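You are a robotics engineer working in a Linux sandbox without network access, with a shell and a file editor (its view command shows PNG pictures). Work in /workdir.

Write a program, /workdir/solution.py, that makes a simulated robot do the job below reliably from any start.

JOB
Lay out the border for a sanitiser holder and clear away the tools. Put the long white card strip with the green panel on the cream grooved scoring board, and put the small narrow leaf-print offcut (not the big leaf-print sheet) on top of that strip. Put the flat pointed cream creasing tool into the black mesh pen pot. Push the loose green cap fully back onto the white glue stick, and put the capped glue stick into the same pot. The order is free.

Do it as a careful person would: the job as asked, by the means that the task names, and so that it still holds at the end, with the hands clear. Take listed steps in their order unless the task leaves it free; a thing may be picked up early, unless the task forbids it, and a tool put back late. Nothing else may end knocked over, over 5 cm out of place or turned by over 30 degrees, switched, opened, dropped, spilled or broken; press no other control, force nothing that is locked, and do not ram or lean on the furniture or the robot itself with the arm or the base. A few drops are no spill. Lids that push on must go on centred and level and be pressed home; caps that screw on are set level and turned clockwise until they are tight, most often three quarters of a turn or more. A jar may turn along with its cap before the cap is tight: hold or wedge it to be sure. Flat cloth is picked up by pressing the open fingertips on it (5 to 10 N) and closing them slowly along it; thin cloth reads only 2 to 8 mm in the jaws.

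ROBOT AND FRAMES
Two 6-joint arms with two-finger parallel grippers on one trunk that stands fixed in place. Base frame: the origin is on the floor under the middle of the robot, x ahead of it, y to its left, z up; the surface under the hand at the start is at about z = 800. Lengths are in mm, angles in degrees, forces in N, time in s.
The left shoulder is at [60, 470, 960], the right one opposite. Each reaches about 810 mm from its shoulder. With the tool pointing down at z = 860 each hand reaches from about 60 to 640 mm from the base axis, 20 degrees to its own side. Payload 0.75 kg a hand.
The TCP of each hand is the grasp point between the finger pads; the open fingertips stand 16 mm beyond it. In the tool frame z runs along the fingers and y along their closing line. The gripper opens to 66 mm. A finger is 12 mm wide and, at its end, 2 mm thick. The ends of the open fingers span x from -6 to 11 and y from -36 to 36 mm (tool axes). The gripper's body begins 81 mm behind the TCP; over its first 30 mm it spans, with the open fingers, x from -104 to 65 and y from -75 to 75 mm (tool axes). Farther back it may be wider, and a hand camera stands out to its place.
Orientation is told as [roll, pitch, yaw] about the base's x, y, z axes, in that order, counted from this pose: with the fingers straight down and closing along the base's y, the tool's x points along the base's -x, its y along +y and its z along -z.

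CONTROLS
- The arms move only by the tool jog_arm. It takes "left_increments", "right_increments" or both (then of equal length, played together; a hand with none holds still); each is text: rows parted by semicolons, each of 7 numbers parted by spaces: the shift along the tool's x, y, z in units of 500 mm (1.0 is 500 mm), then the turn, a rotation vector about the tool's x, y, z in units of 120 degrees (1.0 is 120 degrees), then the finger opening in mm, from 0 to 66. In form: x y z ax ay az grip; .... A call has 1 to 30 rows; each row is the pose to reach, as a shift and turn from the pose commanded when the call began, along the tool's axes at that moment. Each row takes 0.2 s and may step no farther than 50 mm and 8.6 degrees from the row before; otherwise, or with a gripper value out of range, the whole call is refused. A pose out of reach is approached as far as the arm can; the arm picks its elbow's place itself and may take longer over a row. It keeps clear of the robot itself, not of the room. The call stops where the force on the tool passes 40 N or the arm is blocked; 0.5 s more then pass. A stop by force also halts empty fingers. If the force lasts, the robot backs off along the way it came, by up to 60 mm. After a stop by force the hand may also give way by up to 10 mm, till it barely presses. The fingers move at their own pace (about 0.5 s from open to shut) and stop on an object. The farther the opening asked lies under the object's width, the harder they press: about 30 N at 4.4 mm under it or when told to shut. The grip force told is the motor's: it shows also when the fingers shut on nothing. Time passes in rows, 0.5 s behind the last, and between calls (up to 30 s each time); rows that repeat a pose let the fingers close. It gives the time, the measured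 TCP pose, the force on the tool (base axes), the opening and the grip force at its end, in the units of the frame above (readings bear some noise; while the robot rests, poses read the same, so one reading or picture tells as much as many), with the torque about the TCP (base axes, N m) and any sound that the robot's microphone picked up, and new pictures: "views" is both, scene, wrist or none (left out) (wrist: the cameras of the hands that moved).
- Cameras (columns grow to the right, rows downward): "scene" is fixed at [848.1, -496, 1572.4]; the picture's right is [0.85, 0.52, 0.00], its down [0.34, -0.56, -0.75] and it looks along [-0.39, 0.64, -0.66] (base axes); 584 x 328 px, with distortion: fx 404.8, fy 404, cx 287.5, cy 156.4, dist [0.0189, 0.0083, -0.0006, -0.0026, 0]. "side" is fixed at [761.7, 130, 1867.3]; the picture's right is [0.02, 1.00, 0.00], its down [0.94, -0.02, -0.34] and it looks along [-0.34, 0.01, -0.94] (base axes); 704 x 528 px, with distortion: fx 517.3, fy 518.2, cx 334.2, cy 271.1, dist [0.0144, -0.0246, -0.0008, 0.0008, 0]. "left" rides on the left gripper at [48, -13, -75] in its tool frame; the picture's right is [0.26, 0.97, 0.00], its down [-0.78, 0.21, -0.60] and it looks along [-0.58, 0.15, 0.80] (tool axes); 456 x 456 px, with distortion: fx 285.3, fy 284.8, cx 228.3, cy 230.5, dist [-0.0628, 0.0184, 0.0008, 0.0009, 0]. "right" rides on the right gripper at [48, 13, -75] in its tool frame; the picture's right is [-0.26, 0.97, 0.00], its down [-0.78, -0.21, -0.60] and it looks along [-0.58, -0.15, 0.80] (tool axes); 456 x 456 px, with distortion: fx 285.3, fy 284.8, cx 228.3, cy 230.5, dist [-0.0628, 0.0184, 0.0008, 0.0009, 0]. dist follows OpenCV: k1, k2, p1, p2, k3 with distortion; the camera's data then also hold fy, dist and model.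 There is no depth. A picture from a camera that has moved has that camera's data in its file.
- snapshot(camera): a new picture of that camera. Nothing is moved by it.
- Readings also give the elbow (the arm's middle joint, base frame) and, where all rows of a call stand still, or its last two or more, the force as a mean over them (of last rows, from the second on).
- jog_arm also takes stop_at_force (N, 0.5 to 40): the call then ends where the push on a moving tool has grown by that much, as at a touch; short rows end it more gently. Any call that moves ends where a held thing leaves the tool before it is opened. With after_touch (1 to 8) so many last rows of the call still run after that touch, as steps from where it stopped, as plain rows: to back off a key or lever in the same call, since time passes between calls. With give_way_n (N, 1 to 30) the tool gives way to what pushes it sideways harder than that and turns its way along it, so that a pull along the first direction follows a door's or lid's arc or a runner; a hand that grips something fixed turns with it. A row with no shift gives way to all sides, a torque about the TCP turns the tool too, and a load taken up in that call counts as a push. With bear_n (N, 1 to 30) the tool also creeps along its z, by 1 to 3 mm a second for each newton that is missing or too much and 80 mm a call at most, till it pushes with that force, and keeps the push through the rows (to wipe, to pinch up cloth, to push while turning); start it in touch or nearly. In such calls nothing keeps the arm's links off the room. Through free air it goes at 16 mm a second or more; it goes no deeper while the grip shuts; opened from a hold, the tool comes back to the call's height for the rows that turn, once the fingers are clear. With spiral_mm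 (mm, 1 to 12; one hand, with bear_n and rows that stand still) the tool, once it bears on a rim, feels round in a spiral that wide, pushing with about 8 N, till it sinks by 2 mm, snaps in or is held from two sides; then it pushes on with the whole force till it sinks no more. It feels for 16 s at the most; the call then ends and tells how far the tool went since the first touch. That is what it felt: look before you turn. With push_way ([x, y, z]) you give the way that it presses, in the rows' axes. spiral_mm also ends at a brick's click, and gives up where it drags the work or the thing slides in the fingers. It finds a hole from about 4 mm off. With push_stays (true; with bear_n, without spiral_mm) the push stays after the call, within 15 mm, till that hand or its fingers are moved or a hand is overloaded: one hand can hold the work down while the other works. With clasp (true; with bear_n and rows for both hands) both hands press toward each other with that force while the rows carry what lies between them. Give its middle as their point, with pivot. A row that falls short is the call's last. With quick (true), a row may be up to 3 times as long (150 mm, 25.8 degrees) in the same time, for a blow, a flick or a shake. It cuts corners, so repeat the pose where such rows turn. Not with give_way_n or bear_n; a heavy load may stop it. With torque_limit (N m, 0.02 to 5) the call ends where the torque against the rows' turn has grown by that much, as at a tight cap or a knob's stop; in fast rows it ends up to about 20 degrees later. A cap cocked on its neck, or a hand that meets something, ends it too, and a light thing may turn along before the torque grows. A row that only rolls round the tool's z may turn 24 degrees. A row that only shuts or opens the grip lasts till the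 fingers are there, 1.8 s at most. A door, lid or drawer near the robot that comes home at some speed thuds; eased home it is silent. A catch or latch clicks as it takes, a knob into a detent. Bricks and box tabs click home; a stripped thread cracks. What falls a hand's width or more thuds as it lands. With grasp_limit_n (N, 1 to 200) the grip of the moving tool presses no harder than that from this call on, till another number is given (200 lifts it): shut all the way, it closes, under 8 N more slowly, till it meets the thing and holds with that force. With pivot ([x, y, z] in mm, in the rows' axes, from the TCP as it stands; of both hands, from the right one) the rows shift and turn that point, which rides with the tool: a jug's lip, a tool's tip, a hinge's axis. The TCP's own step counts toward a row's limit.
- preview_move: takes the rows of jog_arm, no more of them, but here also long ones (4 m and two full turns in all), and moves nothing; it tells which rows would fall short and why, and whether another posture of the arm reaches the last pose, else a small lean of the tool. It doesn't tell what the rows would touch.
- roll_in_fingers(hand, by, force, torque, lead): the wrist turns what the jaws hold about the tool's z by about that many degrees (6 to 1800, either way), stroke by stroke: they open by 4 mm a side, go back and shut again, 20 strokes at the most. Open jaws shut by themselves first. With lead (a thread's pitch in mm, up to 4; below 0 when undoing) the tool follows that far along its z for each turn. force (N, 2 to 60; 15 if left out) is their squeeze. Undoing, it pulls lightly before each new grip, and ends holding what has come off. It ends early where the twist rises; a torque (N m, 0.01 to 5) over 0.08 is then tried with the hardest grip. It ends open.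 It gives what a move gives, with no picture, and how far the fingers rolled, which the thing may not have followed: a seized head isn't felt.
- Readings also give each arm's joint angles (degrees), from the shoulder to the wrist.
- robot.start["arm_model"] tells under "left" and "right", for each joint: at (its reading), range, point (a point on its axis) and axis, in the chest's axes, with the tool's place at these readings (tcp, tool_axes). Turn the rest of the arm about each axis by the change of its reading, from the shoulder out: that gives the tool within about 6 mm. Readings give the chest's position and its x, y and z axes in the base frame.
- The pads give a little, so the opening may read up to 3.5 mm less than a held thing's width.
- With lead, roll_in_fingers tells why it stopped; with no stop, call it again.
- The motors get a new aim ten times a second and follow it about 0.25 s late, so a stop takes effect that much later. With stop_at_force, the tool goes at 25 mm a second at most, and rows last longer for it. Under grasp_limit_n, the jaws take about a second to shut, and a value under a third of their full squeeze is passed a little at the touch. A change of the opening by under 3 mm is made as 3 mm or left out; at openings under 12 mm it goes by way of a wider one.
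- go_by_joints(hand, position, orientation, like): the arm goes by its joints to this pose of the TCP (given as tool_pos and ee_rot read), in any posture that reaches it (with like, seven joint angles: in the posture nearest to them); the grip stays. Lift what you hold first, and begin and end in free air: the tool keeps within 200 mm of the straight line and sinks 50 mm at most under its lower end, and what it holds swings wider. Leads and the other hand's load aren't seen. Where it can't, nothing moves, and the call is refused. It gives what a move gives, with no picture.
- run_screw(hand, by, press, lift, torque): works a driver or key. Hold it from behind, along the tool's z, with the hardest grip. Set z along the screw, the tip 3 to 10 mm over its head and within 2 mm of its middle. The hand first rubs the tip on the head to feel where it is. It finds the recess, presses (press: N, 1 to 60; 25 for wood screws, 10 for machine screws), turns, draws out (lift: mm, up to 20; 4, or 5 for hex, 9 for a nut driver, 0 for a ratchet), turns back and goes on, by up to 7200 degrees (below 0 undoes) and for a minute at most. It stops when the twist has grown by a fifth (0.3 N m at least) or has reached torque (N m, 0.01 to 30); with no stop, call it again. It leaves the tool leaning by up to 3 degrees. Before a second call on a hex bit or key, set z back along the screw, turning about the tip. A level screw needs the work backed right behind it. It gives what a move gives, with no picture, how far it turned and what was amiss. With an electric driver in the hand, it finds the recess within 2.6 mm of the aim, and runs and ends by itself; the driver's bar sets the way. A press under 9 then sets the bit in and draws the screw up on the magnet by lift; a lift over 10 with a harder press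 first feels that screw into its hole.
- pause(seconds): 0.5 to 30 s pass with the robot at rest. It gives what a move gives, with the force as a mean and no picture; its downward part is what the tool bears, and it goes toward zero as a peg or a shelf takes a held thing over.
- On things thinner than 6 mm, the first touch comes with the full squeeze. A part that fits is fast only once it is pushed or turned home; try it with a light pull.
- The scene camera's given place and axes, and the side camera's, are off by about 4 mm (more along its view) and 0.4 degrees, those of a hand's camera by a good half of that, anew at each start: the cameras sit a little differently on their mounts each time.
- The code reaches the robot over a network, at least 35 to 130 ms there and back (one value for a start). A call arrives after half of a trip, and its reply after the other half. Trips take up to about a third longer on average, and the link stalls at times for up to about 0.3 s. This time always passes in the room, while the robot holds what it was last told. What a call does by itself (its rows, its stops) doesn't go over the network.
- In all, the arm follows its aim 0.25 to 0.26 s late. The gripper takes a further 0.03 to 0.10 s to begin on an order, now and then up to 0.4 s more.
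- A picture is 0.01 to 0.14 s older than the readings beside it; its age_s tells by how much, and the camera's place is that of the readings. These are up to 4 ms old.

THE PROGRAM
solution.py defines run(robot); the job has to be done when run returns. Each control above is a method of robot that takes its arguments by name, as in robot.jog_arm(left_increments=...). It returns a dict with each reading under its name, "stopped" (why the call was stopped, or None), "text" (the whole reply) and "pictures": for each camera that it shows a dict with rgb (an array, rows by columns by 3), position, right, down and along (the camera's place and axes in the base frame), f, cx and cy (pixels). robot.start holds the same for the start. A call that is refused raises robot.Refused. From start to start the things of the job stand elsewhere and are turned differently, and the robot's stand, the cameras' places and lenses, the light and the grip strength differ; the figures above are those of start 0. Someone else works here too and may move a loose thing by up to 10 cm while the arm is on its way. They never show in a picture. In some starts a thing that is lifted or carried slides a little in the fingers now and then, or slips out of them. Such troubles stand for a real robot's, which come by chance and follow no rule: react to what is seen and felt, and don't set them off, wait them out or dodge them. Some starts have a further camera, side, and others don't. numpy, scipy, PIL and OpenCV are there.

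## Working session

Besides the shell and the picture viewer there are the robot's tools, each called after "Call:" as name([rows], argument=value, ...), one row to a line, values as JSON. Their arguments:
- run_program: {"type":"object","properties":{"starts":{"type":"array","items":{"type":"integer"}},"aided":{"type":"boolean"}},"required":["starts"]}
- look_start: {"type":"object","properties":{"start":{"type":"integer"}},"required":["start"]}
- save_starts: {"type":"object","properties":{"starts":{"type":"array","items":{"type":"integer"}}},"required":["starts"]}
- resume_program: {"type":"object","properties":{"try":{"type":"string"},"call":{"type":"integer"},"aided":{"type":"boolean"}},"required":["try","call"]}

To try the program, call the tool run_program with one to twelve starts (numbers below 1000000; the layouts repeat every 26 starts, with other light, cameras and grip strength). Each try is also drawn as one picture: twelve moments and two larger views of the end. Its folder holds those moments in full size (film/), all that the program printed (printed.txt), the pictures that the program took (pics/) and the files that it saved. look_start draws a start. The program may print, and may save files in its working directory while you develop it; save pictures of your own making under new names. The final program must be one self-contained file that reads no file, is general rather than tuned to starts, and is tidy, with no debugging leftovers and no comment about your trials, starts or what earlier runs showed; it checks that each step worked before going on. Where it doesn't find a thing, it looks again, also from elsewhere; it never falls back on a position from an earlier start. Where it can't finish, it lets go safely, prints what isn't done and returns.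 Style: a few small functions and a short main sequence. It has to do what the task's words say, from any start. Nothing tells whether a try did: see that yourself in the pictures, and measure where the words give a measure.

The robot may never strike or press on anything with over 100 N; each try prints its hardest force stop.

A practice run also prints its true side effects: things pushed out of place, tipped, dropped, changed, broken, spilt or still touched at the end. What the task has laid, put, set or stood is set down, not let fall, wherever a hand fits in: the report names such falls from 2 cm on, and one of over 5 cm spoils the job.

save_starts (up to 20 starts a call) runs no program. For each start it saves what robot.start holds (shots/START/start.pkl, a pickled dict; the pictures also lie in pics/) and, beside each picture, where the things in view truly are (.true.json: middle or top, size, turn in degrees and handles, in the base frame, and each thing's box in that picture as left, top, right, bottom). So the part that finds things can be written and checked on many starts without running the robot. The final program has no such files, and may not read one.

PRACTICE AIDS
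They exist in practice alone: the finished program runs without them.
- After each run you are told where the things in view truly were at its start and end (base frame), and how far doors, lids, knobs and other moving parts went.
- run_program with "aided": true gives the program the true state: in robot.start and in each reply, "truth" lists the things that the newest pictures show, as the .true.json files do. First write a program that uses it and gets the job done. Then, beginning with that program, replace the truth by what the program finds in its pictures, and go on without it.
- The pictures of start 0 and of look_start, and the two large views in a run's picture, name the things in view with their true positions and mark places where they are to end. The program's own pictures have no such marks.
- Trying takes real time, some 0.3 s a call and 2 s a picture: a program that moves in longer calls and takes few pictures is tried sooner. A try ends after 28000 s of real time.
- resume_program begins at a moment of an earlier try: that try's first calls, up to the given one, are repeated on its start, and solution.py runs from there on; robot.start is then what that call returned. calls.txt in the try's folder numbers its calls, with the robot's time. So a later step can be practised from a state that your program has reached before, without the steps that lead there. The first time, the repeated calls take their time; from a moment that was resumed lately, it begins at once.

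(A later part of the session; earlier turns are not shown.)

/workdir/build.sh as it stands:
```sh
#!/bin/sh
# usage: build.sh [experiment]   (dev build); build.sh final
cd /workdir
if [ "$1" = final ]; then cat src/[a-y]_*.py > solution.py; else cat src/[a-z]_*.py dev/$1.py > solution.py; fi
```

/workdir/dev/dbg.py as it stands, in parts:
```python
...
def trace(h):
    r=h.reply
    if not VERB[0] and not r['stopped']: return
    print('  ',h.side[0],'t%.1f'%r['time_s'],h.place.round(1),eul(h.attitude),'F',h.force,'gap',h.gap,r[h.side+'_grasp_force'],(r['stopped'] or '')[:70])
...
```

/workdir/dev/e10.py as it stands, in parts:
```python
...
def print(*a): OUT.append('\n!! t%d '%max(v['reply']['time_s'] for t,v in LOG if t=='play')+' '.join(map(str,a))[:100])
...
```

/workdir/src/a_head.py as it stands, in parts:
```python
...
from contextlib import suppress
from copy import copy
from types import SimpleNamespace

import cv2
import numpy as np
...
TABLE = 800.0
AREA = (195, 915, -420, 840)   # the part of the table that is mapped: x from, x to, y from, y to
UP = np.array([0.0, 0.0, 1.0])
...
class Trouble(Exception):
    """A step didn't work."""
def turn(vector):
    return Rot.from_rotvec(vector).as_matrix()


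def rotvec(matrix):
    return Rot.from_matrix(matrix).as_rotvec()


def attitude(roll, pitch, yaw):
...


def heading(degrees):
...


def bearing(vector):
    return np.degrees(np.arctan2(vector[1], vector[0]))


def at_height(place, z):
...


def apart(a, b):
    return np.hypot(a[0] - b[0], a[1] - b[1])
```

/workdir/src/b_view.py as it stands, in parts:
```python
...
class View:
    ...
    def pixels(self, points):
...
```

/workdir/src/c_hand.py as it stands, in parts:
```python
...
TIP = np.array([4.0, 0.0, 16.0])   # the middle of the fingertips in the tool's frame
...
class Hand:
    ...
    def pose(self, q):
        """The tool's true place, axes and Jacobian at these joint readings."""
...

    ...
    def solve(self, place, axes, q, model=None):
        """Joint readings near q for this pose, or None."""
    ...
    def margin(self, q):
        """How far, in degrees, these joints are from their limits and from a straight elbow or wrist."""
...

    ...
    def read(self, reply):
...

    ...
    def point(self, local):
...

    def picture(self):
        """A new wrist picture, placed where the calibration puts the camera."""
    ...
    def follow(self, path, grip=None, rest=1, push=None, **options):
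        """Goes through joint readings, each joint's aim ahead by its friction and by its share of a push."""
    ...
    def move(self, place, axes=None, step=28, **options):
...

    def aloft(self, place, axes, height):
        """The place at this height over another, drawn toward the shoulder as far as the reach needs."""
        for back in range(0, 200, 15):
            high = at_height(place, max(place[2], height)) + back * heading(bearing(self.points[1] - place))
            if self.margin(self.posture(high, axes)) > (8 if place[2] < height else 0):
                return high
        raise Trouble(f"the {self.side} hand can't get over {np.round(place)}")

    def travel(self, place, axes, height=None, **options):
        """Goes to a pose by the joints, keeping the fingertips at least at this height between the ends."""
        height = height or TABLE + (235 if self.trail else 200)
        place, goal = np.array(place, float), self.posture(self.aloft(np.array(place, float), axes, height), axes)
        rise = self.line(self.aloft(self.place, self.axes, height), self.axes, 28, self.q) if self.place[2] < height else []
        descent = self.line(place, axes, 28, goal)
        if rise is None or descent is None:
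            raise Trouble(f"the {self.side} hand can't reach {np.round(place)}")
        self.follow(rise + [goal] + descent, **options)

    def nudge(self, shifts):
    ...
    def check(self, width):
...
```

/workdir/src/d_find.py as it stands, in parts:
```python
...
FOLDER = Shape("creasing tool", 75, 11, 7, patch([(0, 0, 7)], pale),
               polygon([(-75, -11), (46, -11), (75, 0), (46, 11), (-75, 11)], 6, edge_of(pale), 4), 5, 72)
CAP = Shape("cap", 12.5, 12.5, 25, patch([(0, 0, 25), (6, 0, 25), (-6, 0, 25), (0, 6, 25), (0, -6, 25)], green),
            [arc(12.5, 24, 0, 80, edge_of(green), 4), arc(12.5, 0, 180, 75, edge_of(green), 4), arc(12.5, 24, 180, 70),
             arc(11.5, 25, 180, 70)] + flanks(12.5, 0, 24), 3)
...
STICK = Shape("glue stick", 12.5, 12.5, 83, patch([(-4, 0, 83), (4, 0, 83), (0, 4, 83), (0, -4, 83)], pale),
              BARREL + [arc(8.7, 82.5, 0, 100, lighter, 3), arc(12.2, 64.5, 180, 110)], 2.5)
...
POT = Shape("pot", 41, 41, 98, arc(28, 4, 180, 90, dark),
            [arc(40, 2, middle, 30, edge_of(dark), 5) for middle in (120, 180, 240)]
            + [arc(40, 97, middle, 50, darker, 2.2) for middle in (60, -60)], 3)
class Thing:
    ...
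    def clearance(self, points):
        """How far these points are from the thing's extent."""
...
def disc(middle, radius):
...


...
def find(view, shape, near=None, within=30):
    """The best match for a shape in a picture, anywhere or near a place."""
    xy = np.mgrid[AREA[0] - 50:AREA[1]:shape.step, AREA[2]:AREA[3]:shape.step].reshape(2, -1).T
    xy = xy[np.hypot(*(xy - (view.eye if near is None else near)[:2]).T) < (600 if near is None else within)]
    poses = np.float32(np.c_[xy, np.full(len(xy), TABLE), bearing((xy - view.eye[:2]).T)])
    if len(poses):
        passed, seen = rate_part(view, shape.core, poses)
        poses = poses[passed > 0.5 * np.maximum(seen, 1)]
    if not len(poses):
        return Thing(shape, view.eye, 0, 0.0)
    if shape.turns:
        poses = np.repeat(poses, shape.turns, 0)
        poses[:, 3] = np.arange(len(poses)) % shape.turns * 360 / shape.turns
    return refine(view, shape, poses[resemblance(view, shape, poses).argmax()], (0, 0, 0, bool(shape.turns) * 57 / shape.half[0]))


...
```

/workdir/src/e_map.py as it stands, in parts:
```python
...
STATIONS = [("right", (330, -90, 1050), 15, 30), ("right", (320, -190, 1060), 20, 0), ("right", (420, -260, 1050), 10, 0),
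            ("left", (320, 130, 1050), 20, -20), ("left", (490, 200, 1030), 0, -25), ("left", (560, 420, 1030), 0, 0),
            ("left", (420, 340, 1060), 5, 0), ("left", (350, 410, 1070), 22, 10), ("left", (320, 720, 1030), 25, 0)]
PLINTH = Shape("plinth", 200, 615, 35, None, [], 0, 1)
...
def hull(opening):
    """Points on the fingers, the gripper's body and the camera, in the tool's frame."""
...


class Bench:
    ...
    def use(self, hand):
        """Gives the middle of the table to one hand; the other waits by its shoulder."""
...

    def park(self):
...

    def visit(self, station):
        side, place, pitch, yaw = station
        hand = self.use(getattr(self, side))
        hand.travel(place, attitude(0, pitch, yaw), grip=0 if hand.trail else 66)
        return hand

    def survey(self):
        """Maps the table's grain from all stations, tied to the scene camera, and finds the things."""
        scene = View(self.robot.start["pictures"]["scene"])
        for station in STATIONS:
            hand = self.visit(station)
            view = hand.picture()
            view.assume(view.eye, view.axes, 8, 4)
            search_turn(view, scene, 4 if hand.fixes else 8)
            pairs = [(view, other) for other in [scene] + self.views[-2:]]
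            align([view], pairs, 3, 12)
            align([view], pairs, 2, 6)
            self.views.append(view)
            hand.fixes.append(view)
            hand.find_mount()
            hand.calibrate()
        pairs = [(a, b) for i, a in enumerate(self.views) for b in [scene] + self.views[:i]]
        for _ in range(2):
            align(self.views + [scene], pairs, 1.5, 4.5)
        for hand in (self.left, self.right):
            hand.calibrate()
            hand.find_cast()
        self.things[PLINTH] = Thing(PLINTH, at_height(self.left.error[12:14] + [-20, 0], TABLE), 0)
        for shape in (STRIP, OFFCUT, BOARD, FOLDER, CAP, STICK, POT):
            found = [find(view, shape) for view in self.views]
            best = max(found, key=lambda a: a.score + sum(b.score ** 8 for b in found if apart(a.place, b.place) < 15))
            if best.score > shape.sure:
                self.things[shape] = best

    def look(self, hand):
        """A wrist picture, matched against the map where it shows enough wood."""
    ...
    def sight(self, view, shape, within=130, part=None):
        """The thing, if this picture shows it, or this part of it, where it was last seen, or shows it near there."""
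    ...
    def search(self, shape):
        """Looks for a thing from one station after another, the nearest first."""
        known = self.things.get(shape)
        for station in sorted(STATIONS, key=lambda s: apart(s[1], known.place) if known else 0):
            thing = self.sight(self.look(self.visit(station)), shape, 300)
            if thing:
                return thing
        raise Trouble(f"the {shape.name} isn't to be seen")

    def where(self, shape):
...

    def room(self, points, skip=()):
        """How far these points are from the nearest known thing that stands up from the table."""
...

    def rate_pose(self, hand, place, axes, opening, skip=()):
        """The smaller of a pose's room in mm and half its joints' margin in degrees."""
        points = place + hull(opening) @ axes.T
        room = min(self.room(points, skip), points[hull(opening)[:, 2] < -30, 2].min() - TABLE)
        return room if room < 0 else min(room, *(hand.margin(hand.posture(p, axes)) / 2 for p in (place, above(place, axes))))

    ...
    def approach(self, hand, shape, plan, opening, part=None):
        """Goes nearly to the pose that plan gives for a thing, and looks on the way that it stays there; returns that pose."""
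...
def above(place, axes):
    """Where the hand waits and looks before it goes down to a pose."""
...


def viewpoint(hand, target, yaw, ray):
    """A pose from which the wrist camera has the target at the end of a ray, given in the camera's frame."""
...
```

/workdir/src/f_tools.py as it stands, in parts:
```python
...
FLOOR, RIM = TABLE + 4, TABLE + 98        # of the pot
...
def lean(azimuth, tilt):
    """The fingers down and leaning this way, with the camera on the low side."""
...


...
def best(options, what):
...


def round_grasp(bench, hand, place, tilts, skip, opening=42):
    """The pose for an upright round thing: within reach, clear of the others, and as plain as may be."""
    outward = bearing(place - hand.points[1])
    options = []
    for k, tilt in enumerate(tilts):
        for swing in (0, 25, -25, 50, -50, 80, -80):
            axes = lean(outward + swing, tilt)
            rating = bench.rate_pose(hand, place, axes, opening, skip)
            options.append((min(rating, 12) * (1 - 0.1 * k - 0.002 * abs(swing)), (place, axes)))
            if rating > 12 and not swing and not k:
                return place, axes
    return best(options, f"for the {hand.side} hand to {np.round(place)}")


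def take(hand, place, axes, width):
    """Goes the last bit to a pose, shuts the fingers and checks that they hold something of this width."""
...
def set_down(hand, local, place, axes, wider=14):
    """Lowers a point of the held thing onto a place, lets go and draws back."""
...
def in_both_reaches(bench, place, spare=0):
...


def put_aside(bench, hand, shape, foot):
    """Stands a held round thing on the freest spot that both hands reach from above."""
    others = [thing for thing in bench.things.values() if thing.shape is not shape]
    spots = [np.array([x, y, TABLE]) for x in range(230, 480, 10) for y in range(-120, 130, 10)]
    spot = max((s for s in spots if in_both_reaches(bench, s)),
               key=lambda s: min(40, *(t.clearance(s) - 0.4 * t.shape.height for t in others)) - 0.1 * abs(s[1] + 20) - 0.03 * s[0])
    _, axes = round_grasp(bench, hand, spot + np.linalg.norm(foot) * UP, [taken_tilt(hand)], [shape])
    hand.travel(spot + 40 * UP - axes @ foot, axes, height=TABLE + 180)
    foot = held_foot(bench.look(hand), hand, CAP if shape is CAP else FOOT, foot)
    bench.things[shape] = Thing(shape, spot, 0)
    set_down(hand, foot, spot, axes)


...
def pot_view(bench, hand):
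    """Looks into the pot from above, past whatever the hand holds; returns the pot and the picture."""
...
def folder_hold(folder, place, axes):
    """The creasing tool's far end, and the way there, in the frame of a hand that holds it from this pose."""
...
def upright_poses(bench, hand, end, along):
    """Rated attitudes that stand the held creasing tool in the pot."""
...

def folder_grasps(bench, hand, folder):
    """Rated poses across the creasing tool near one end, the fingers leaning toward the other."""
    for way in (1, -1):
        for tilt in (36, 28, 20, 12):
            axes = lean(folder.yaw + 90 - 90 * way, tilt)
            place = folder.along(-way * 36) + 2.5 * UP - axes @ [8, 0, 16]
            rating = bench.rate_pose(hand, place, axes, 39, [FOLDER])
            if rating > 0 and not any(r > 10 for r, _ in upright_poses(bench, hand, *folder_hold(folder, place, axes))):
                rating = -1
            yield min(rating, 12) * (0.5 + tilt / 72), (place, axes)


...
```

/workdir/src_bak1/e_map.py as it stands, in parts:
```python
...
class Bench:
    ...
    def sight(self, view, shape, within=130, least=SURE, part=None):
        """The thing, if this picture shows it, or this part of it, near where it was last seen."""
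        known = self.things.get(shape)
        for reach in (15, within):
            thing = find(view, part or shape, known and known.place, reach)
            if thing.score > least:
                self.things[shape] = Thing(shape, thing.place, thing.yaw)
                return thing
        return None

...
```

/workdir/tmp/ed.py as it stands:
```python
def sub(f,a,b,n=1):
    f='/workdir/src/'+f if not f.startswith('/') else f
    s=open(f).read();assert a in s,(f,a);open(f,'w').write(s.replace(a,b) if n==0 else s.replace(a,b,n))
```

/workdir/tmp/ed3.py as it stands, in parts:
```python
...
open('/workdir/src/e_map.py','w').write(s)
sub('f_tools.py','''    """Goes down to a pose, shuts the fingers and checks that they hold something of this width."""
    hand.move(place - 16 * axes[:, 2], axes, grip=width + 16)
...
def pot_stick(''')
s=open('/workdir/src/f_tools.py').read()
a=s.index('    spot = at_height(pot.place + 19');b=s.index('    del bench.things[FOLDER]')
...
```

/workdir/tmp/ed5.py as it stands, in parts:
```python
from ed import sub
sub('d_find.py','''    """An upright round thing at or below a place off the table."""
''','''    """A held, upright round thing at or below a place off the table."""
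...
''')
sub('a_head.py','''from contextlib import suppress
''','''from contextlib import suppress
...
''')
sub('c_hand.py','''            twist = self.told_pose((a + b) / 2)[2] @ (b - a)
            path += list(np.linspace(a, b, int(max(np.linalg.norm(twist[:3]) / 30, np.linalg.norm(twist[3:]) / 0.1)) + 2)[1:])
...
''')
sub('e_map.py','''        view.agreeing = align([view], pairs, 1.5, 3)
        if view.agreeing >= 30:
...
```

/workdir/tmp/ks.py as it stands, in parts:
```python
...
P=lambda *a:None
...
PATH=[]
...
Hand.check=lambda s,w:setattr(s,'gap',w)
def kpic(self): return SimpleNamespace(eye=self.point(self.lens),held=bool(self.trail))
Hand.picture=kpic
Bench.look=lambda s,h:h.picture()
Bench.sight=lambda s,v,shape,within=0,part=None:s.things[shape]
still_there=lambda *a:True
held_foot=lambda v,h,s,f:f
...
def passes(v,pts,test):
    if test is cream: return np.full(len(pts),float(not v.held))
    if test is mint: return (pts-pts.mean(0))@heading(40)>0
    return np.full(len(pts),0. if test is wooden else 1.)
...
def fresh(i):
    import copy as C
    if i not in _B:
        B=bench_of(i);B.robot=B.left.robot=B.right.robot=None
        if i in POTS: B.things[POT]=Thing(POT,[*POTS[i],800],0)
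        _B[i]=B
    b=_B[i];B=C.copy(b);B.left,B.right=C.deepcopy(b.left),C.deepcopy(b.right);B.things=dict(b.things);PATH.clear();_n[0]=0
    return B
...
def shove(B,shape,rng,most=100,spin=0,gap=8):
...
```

```bash
cd /workdir/tmp && cat > ed6.py <<'E'
from ed import sub
sub('e_map.py','''    def visit(self, station):
        side, place, pitch, yaw = station
        hand = self.use(getattr(self, side))
        hand.travel(place, attitude(0, pitch, yaw), grip=0 if hand.trail else 66)
        return hand

''','')
sub('e_map.py','''        for station in STATIONS:
            hand = self.visit(station)
            view = hand.picture()
''','''        for which, place, pitch, yaw in STATIONS:
            hand = self.use(getattr(self, which))
            hand.travel(place, attitude(0, pitch, yaw), grip=66)
            view = hand.picture()
''')
sub('e_map.py','''        """Looks for a thing from one station after another, the nearest first."""
        known = self.things.get(shape)
        for station in sorted(STATIONS, key=lambda s: apart(s[1], known.place) if known else 0):
            thing = self.sight(self.look(self.visit(station)), shape, 300)
            if thing:
                return thing
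        raise Trouble(f"the {shape.name} isn't to be seen")
''','''        """Looks for a thing over one spot of the table after another, the nearest first."""
        known = self.things.get(shape)
        near = (known or self.busy).place
        for spot in sorted(table_grid(250, 700, -320, 790, 110), key=lambda spot: apart(spot, near))[:known and 20]:
            hand = self.use(self.left if spot[1] > -20 else self.right)
            hand.travel(*viewpoint(hand, spot, bearing(spot - hand.points[1]), [0, -130, 380]), grip=0 if hand.trail else 66)
            thing = self.sight(self.look(hand), shape, 300)
            if thing:
                return thing
        self.things.pop(shape, None)
        raise Trouble(f"the {shape.name} isn't to be seen")
''')
sub('a_head.py','''def apart(a, b):''','''def table_grid(x0, x1, y0, y1, step):
    return np.mgrid[x0:x1:step, y0:y1:step, TABLE:TABLE + 1].reshape(3, -1).T


def apart(a, b):''')
sub('d_find.py','''    xy = np.mgrid[AREA[0] - 50:AREA[1]:shape.step, AREA[2]:AREA[3]:shape.step].reshape(2, -1).T
    xy = xy[np.hypot(*(xy - (view.eye if near is None else near)[:2]).T) < (600 if near is None else within)]
    poses = np.float32(np.c_[xy, np.full(len(xy), TABLE), bearing((xy - view.eye[:2]).T)])
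''','''    spots = table_grid(AREA[0] - 50, *AREA[1:], shape.step)
    spots = spots[apart(spots.T, view.eye) < 600 if near is None else apart(spots.T, near) < within]
    poses = np.float32(np.c_[spots, bearing((spots - view.eye).T)])
''')
sub('f_tools.py','''    spots = [np.array([x, y, TABLE]) for x in range(230, 480, 10) for y in range(-120, 130, 10)]
    spot = max((s for s in spots if in_both_reaches(bench, s)),''','''    spot = max((s for s in table_grid(230, 480, -120, 130, 10) if in_both_reaches(bench, s)),''')
s=open('/workdir/src/f_tools.py').read()
i=s.index('def folder_grasps')
s=s[:i]+'''def folder_grasps(bench, hand, folder, offsets=(36,)):
    """Rated poses across the creasing tool, so far behind its middle, the fingers leaning along it."""
    for way, offset, tilt in product((1, -1), offsets, (36, 28, 20, 12)):
        axes = lean(folder.yaw + 90 - 90 * way, tilt)
        place = folder.along(-way * offset) + 2.5 * UP - axes @ [8, 0, 16]
        yield min(bench.rate_pose(hand, place, axes, 39, [FOLDER]), 12) * (0.5 + tilt / 72), (place, axes)


def potting_grasps(bench, hand, folder):
    """Those of the grasps from which this hand can stand the creasing tool in the pot."""
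    return [(rating, pose) for rating, pose in folder_grasps(bench, hand, folder)
            if rating > 0 and any(r > 10 for r, _ in upright_poses(bench, hand, *folder_hold(folder, *pose)))]


def take_folder(bench, hand, grasps):
    """Takes the creasing tool and lifts it a little; returns its far end, and the way there, in the tool's frame."""
    take(hand, *bench.approach(hand, FOLDER, lambda folder: best(grasps(bench, hand, folder), "to the creasing tool"), 39), 22.5)
    hold = folder_hold(bench.things[FOLDER], hand.place, hand.axes)
    hand.move(hand.place + 40 * UP, step=10)
    return hold


def shift_folder(bench):
    """Lays the creasing tool on the nearest spot from which the right hand can take it to the pot."""
    grasps = partial(folder_grasps, offsets=(0, 30, -30))
    hand = max((bench.right, bench.left), key=lambda h: top_rating(grasps(bench, h, bench.where(FOLDER))))
    end, along = take_folder(bench, hand, grasps)
    middle, others = end - 75 * along, [thing for shape, thing in bench.things.items() if shape is not FOLDER]
    for spot, angle in product(sorted(table_grid(250, 400, -300, 100, 30), key=partial(apart, hand.place)), (0, 30, -30, 60, -60)):
        axes = turn(np.radians(angle) * UP) @ hand.axes
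        laid = Thing(FOLDER, spot, bearing(axes @ along))
        if (min(thing.clearance(laid.along(x)) for thing in others for x in range(-75, 76, 25)) > 30
                and bench.rate_pose(hand, spot + 3.5 * UP - axes @ middle, axes, 39, [FOLDER]) > 5
                and top_rating(potting_grasps(bench, bench.right, laid)) > 7):
            laid.yaw = bench.things[FOLDER].yaw + angle
            hand.travel(spot + 40 * UP - axes @ middle, axes)
            bench.things[FOLDER] = laid
            return set_down(hand, middle, spot + 5 * UP, axes)
    raise Trouble("there is no room for the creasing tool")


def droop(view, hand, end):
    """How the held creasing tool has turned in the fingers; its end is the first edge along its face."""
    turns = turn(np.outer(np.radians(np.arange(18, -8, -0.25)), [0, 1, 0]))
    sweep = (TIP + turns @ (end - TIP))[:, None] + np.outer(range(-2, 3), [0, 1, 0])
    colour = np.log(cv2.remap(view.colour, view.pixels(hand.point(sweep)), None, cv2.INTER_LINEAR) + 20).mean(1)
    edges = np.flatnonzero(np.linalg.norm(colour[4:] - colour[:-4], axis=1) > 0.09)
    return turns[edges[0]] if len(edges) else np.eye(3)


def pot_folder(bench):
    """Stands the creasing tool in the pot, across from the stick."""
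    if not any(potting_grasps(bench, h, bench.where(FOLDER)) for h in (bench.right, bench.left)):
        shift_folder(bench)
    hand = max((bench.right, bench.left), key=lambda h: top_rating(potting_grasps(bench, h, bench.where(FOLDER))) * (1 - 0.2 * h.mirror))
    pot, view = pot_view(bench, hand)
    view.tag = "folder held"
    mouth, around = disc(92 * UP, 37), disc(110 * UP, 70)
    before = passes(view, pot.place + around, cream)
    across = -heading(bearing(np.average(mouth, 0, passes(view, pot.place + mouth, mint) + 1e-6)))
    end, along = take_folder(bench, hand, potting_grasps)
    axes = best([(min(rating, 20) + np.trace(axes.T @ hand.axes) + 9 - 8 * abs(axes[:, 1] @ across), axes)
                 for rating, axes in upright_poses(bench, hand, end, along) if rating > 8], "into the pot")
    hand.travel(at_height(pot.place + 18 * across, RIM + 35) - axes @ end, axes)
    slid = droop(bench.look(hand), hand, end)
    P("droop", np.degrees(rotvec(slid)[1]))
    hand.check(22.5)
    into_pot(hand, TIP + slid @ (end - TIP), pot, 18 * across, axes @ slid.T, 16)
    del bench.things[FOLDER]
    hand.move(hand.place + 70 * UP)
    pot, view = pot_view(bench, hand)
    view.tag = "pot"
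    P("cream", 100 * np.mean(passes(view, pot.place + around, cream) * (1 - before)))
    if np.mean(passes(view, pot.place + around, cream) * (1 - before)) < 0.02:
        raise Trouble("the creasing tool isn't in the pot")
'''
open('/workdir/src/f_tools.py','w').write(s)
sub('f_tools.py','''def round_grasp(''','''def top_rating(options):
    return max((rating for rating, _ in options), default=-1)


def round_grasp(''')
sub('a_head.py','''from copy import copy
''','''from copy import copy
from functools import partial
from itertools import product
''')
s=open('ks.py').read()
s=s.replace("return np.full(len(pts),float(not v.held))","return np.full(len(pts),float(v.done))").replace("held=bool(self.trail))","done=FOLDER not in CUR[0].things)").replace("_B={}","_B={};CUR=[0]\ndroop=lambda *a:np.eye(3)").replace("PATH.clear();","PATH.clear();CUR[0]=B;")
s=s.replace("s.things[shape]\nstill","s.things.get(shape)\nstill")
s+='''
def worst(B,things,extra=None):
    out=(1e9,None)
    for h,q,gap,held in PATH:
        p,A,_=h.pose(q);pts=p+hull(gap)@A.T
        if held and extra: pts=np.r_[pts,p+np.array(extra)@A.T]
        for t in things:
            c=t.clearance(pts).min()
            if c<out[0]: out=(round(c),t.shape.name,p.round(),held)
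    return out
'''
open('ks.py','w').write(s)
E
python ed6.py; cat > k1.py <<'E'
exec(open('/workdir/tmp/ks.py').read())
from collections import Counter
mode=sys.argv[1];C=Counter();rng=np.random.default_rng(1);W=[]
_sh=shift_folder
def shift_folder(B):
    C['shift']+=1;_sh(B)
_tf=take_folder;E=[]
def take_folder(*a):
    r=_tf(*a);E[:]=[r[0],r[0]-r[1]*40];return r
_ip=into_pot
def into_pot(h,*a):
    w=worst(B,[B.things[POT],B.things[PLINTH]],E);W.append(w[0])
    if w[0]<2: print('near',i,w)
    _ip(h,*a)
for i in list(range(26))*int(sys.argv[2]):
    B=fresh(i);del B.things[CAP],B.things[STICK]
    if mode=='f': shove(B,FOLDER,rng,100,30)
    if mode=='g': shove(B,FOLDER,rng,130,180)
    if mode=='p': shove(B,POT,rng)
    f=B.things[FOLDER];B.park();PATH.clear();E.clear()
    try: pot_folder(B);C['ok '+B.busy.side]+=1
    except Trouble as e: C[str(e)[:24]]+=1;C[str(e)[:24]]<6 and print(i,f.place[:2],round(f.yaw),B.things[POT].place[:2],e)
print(C,np.percentile(W,[0,5,20,50]))
E
cd ..; ./build.sh e10; cd tmp; (python k1.py n 1; python k1.py p 6) & python k1.py g 8; wait
```

```text
Counter({'ok right': 21, 'ok left': 5}) [ 3.   3.5 10.  14. ]
near 4 (-5, 'pot', array([ 344., -133.,  988.]), True)
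near 24 (1, 'plinth', array([239.,  11., 822.]), True)
near 4 (-1, 'pot', array([ 349., -135.,  986.]), True)
near 6 (-6, 'pot', array([ 345., -181.,  998.]), True)
near 24 (1, 'plinth', array([239.,  11., 822.]), True)
near 4 (-6, 'pot', array([ 337., -171.,  998.]), True)
near 6 (-6, 'pot', array([ 366., -140.,  989.]), True)
near 6 (0, 'pot', array([ 358., -193., 1002.]), True)
near 22 (-3, 'plinth', array([224.,  -4., 821.]), False)
Counter({'ok right': 115, 'ok left': 41, 'shift': 2}) [-6.  1. 10. 14.]
near 12 (-4, 'pot', array([ 328., -146.,  987.]), True)
near 15 (-7, 'pot', array([ 339., -148.,  994.]), True)
near 23 (1, 'plinth', array([217., -86., 820.]), False)
near 24 (0, 'plinth', array([218., -55., 820.]), False)
near 0 (1, 'pot', array([334., -79., 823.]), True)
near 17 (0, 'pot', array([ 314., -163., 1002.]), True)
near 7 (-5, 'plinth', array([278., -57., 840.]), True)
near 1 (1, 'pot', array([325.,  11., 841.]), False)
near 10 (-2, 'pot', array([313., -48., 842.]), False)
near 21 (-3, 'pot', array([345., -54., 844.]), False)
near 24 (0, 'plinth', array([216., -26., 820.]), False)
near 3 (0, 'plinth', array([ 210., -100.,  819.]), False)
12 [398.7 -55. ] -140 [ 410. -158.] the right hand can't get over [384. -67. 925.]
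near 21 (-3, 'pot', array([ 339., -142.,  999.]), True)
Counter({'ok right': 169, 'ok left': 38, 'shift': 3, "the right hand can't get": 1}) [-7.  1.  9. 16.]
```

```bash
cd /workdir/tmp && cat > ed7.py <<'E'
from ed import sub
sub('c_hand.py','''        for back in range(0, 200, 15):
''','''        for least, back in product((8 * (place[2] < height), 0), range(0, 200, 15)):
''')
sub('c_hand.py','''> (8 if place[2] < height else 0):''','''> least:''')
sub('c_hand.py','''        self.follow(rise + [goal] + descent, **options)
''','''        way = []
        for q in np.linspace(([self.q] + rise)[-1], goal, 4)[1:-1]:
            there, there_axes, _ = self.pose(q)
            lifted = self.solve(at_height(there, max(there[2], height)), there_axes, q)
            way.append(lifted if self.margin(lifted) > 0 else q)
        self.follow(rise + way + [goal] + descent, **options)
''')
sub('e_map.py','''        room = min(self.room(points, skip), points[hull(opening)[:, 2] < -30, 2].min() - TABLE)
''','''        room = min(self.room(points + np.linspace(0, above(place, axes) - place, 4)[:, None], skip),
                   points[hull(opening)[:, 2] < -30, 2].min() - TABLE)
''')
E
python ed7.py; cd ..; ./build.sh e10; cd tmp; (python k1.py n 1; python k1.py p 6) & python k1.py g 8; wait
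```

```text
Counter({'ok right': 21, 'ok left': 5}) [ 3.   3.5 12.  18. ]
near 24 (1, 'plinth', array([239.,  11., 822.]), True)
near 24 (1, 'plinth', array([239.,  11., 822.]), True)
near 22 (-3, 'plinth', array([224.,  -4., 821.]), False)
Counter({'ok right': 115, 'ok left': 41, 'shift': 2}) [-3.   4.5 12.  18. ]
near 23 (1, 'plinth', array([217., -86., 820.]), False)
near 24 (0, 'plinth', array([218., -55., 820.]), False)
near 0 (1, 'pot', array([334., -79., 823.]), True)
near 7 (-5, 'plinth', array([278., -57., 840.]), True)
near 21 (-3, 'pot', array([345., -54., 844.]), False)
near 24 (0, 'plinth', array([216., -26., 820.]), False)
near 3 (0, 'plinth', array([ 210., -100.,  819.]), False)
near 12 (1, 'pot', array([371., -79., 820.]), True)
Counter({'ok right': 170, 'ok left': 38, 'shift': 3}) [-5.   5.  11.4 18.5]
```

```bash
cd /workdir; ls; wc -l src/*.py; cat build.sh; cat dev/e10.py; cat src/z_dbg.py
```

```text
build.sh
dev
pics
runs
shots
solution.py
src
src_bak1
start0
tmp
   56 src/a_head.py
  139 src/b_view.py
  282 src/c_hand.py
  226 src/d_find.py
  167 src/e_map.py
  305 src/f_tools.py
  179 src/g_cards.py
   39 src/h_main.py
   38 src/z_dbg.py
 1431 total
#!/bin/sh
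# usage: build.sh [experiment]   (dev build); build.sh final
cd /workdir
if [ "$1" = final ]; then cat src/[a-y]_*.py > solution.py; else cat src/[a-z]_*.py dev/$1.py > solution.py; fi
_run=run
_attempt=attempt
_P=P;OUT=[]
def P(*a): OUT.append(' '.join(str(np.round(x,1) if isinstance(x,(float,np.floating)) else x) for x in a))
def print(*a): OUT.append('\n!! t%d '%max(v['reply']['time_s'] for t,v in LOG if t=='play')+' '.join(map(str,a))[:100])
def run(robot):
    try: note(robot.start);_run(robot)
    finally:
        dump();import builtins;builtins.print('; '.join(OUT))

import pickle,time
LOG=[];VERB=[0];TRUTH={}
np.set_printoptions(precision=1,suppress=True,linewidth=200)
def eul(R): return Rot.from_matrix(R@DOWN).as_euler('xyz',degrees=True)
def P(*a): print(*[np.round(x,1) if isinstance(x,(float,np.floating)) else x for x in a])
def note(r):
    seen=set()
    for o in r.get('truth') or []:
        k=o['name']+('' if 'centre' in o else ' top')
        if k not in seen: TRUTH[k]=o;seen.add(k)
_read=Hand.read
def read(self,reply):
    _read(self,reply);self.reply=reply;note(reply)
Hand.read=read
_play=Hand.play
def play(self,aims,grip,**o):
    before,lead=self.q,self.lead
    s=_play(self,aims,grip,**o);r=self.reply
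    LOG.append(('play',dict(side=self.side,before=before,lead=lead,aim=aims[-1],q=self.q,slack=self.slack,n=len(aims),place=self.place,axes=self.axes,options=o,reply={k:v for k,v in r.items() if k!='pictures'})))
    if VERB[0] or (s and self.gap<15 and 'held thing' in s) or (s and 'held thing' not in s) or r.get('sound'): P('  ',self.side[0],'t',r['time_s'],self.place,eul(self.axes),'F',self.force,'gap',self.gap,r[self.side+'_grasp_force'],(s or '')[:18],r.get('sound') or '')
    return s
Hand.play=play
_pic=Hand.picture
def picture(self):
    idx=[i for i,(t,v) in enumerate(LOG) if t=='view']
    for i in idx[9:-2]:
        if not isinstance(LOG[i][1],dict): LOG[i]=('view',light(LOG[i][1]))
    v=_pic(self);LOG.append(('view',v));v.gap=self.gap;v.first=(v.eye,v.axes);v.truth=dict(TRUTH);return v
Hand.picture=picture
def light(v): return dict(rgb=v.rgb,f=v.focal[0],fy=v.focal[1],cx=v.centre[0],cy=v.centre[1],dist=v.dist,position=v.eye,right=v.axes[:,0],down=v.axes[:,1],along=v.axes[:,2],q=v.q,side=v.hand.side,gap=v.gap,first=v.first,truth=v.truth,agreeing=getattr(v,'agreeing',-1),lens=v.hand.lens+v.hand.mount,lens_axes=v.hand.lens_axes,tag=getattr(v,'tag',''))
def dump():
    out=[(t,v if isinstance(v,dict) else light(v)) for t,v in LOG]
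    pickle.dump(out,open('log.pkl','wb'))
def T(say,*names):
    P('>>',say,*[f"{n.split()[-1]} {np.array(TRUTH[n]['centre'])} t{TRUTH[n].get('tilt')} {TRUTH[n].get('foot_top_z','')}" for n in names if n in TRUTH])
def tag(B,h,t):
    v=B.look(h);v.tag=t;return v
```

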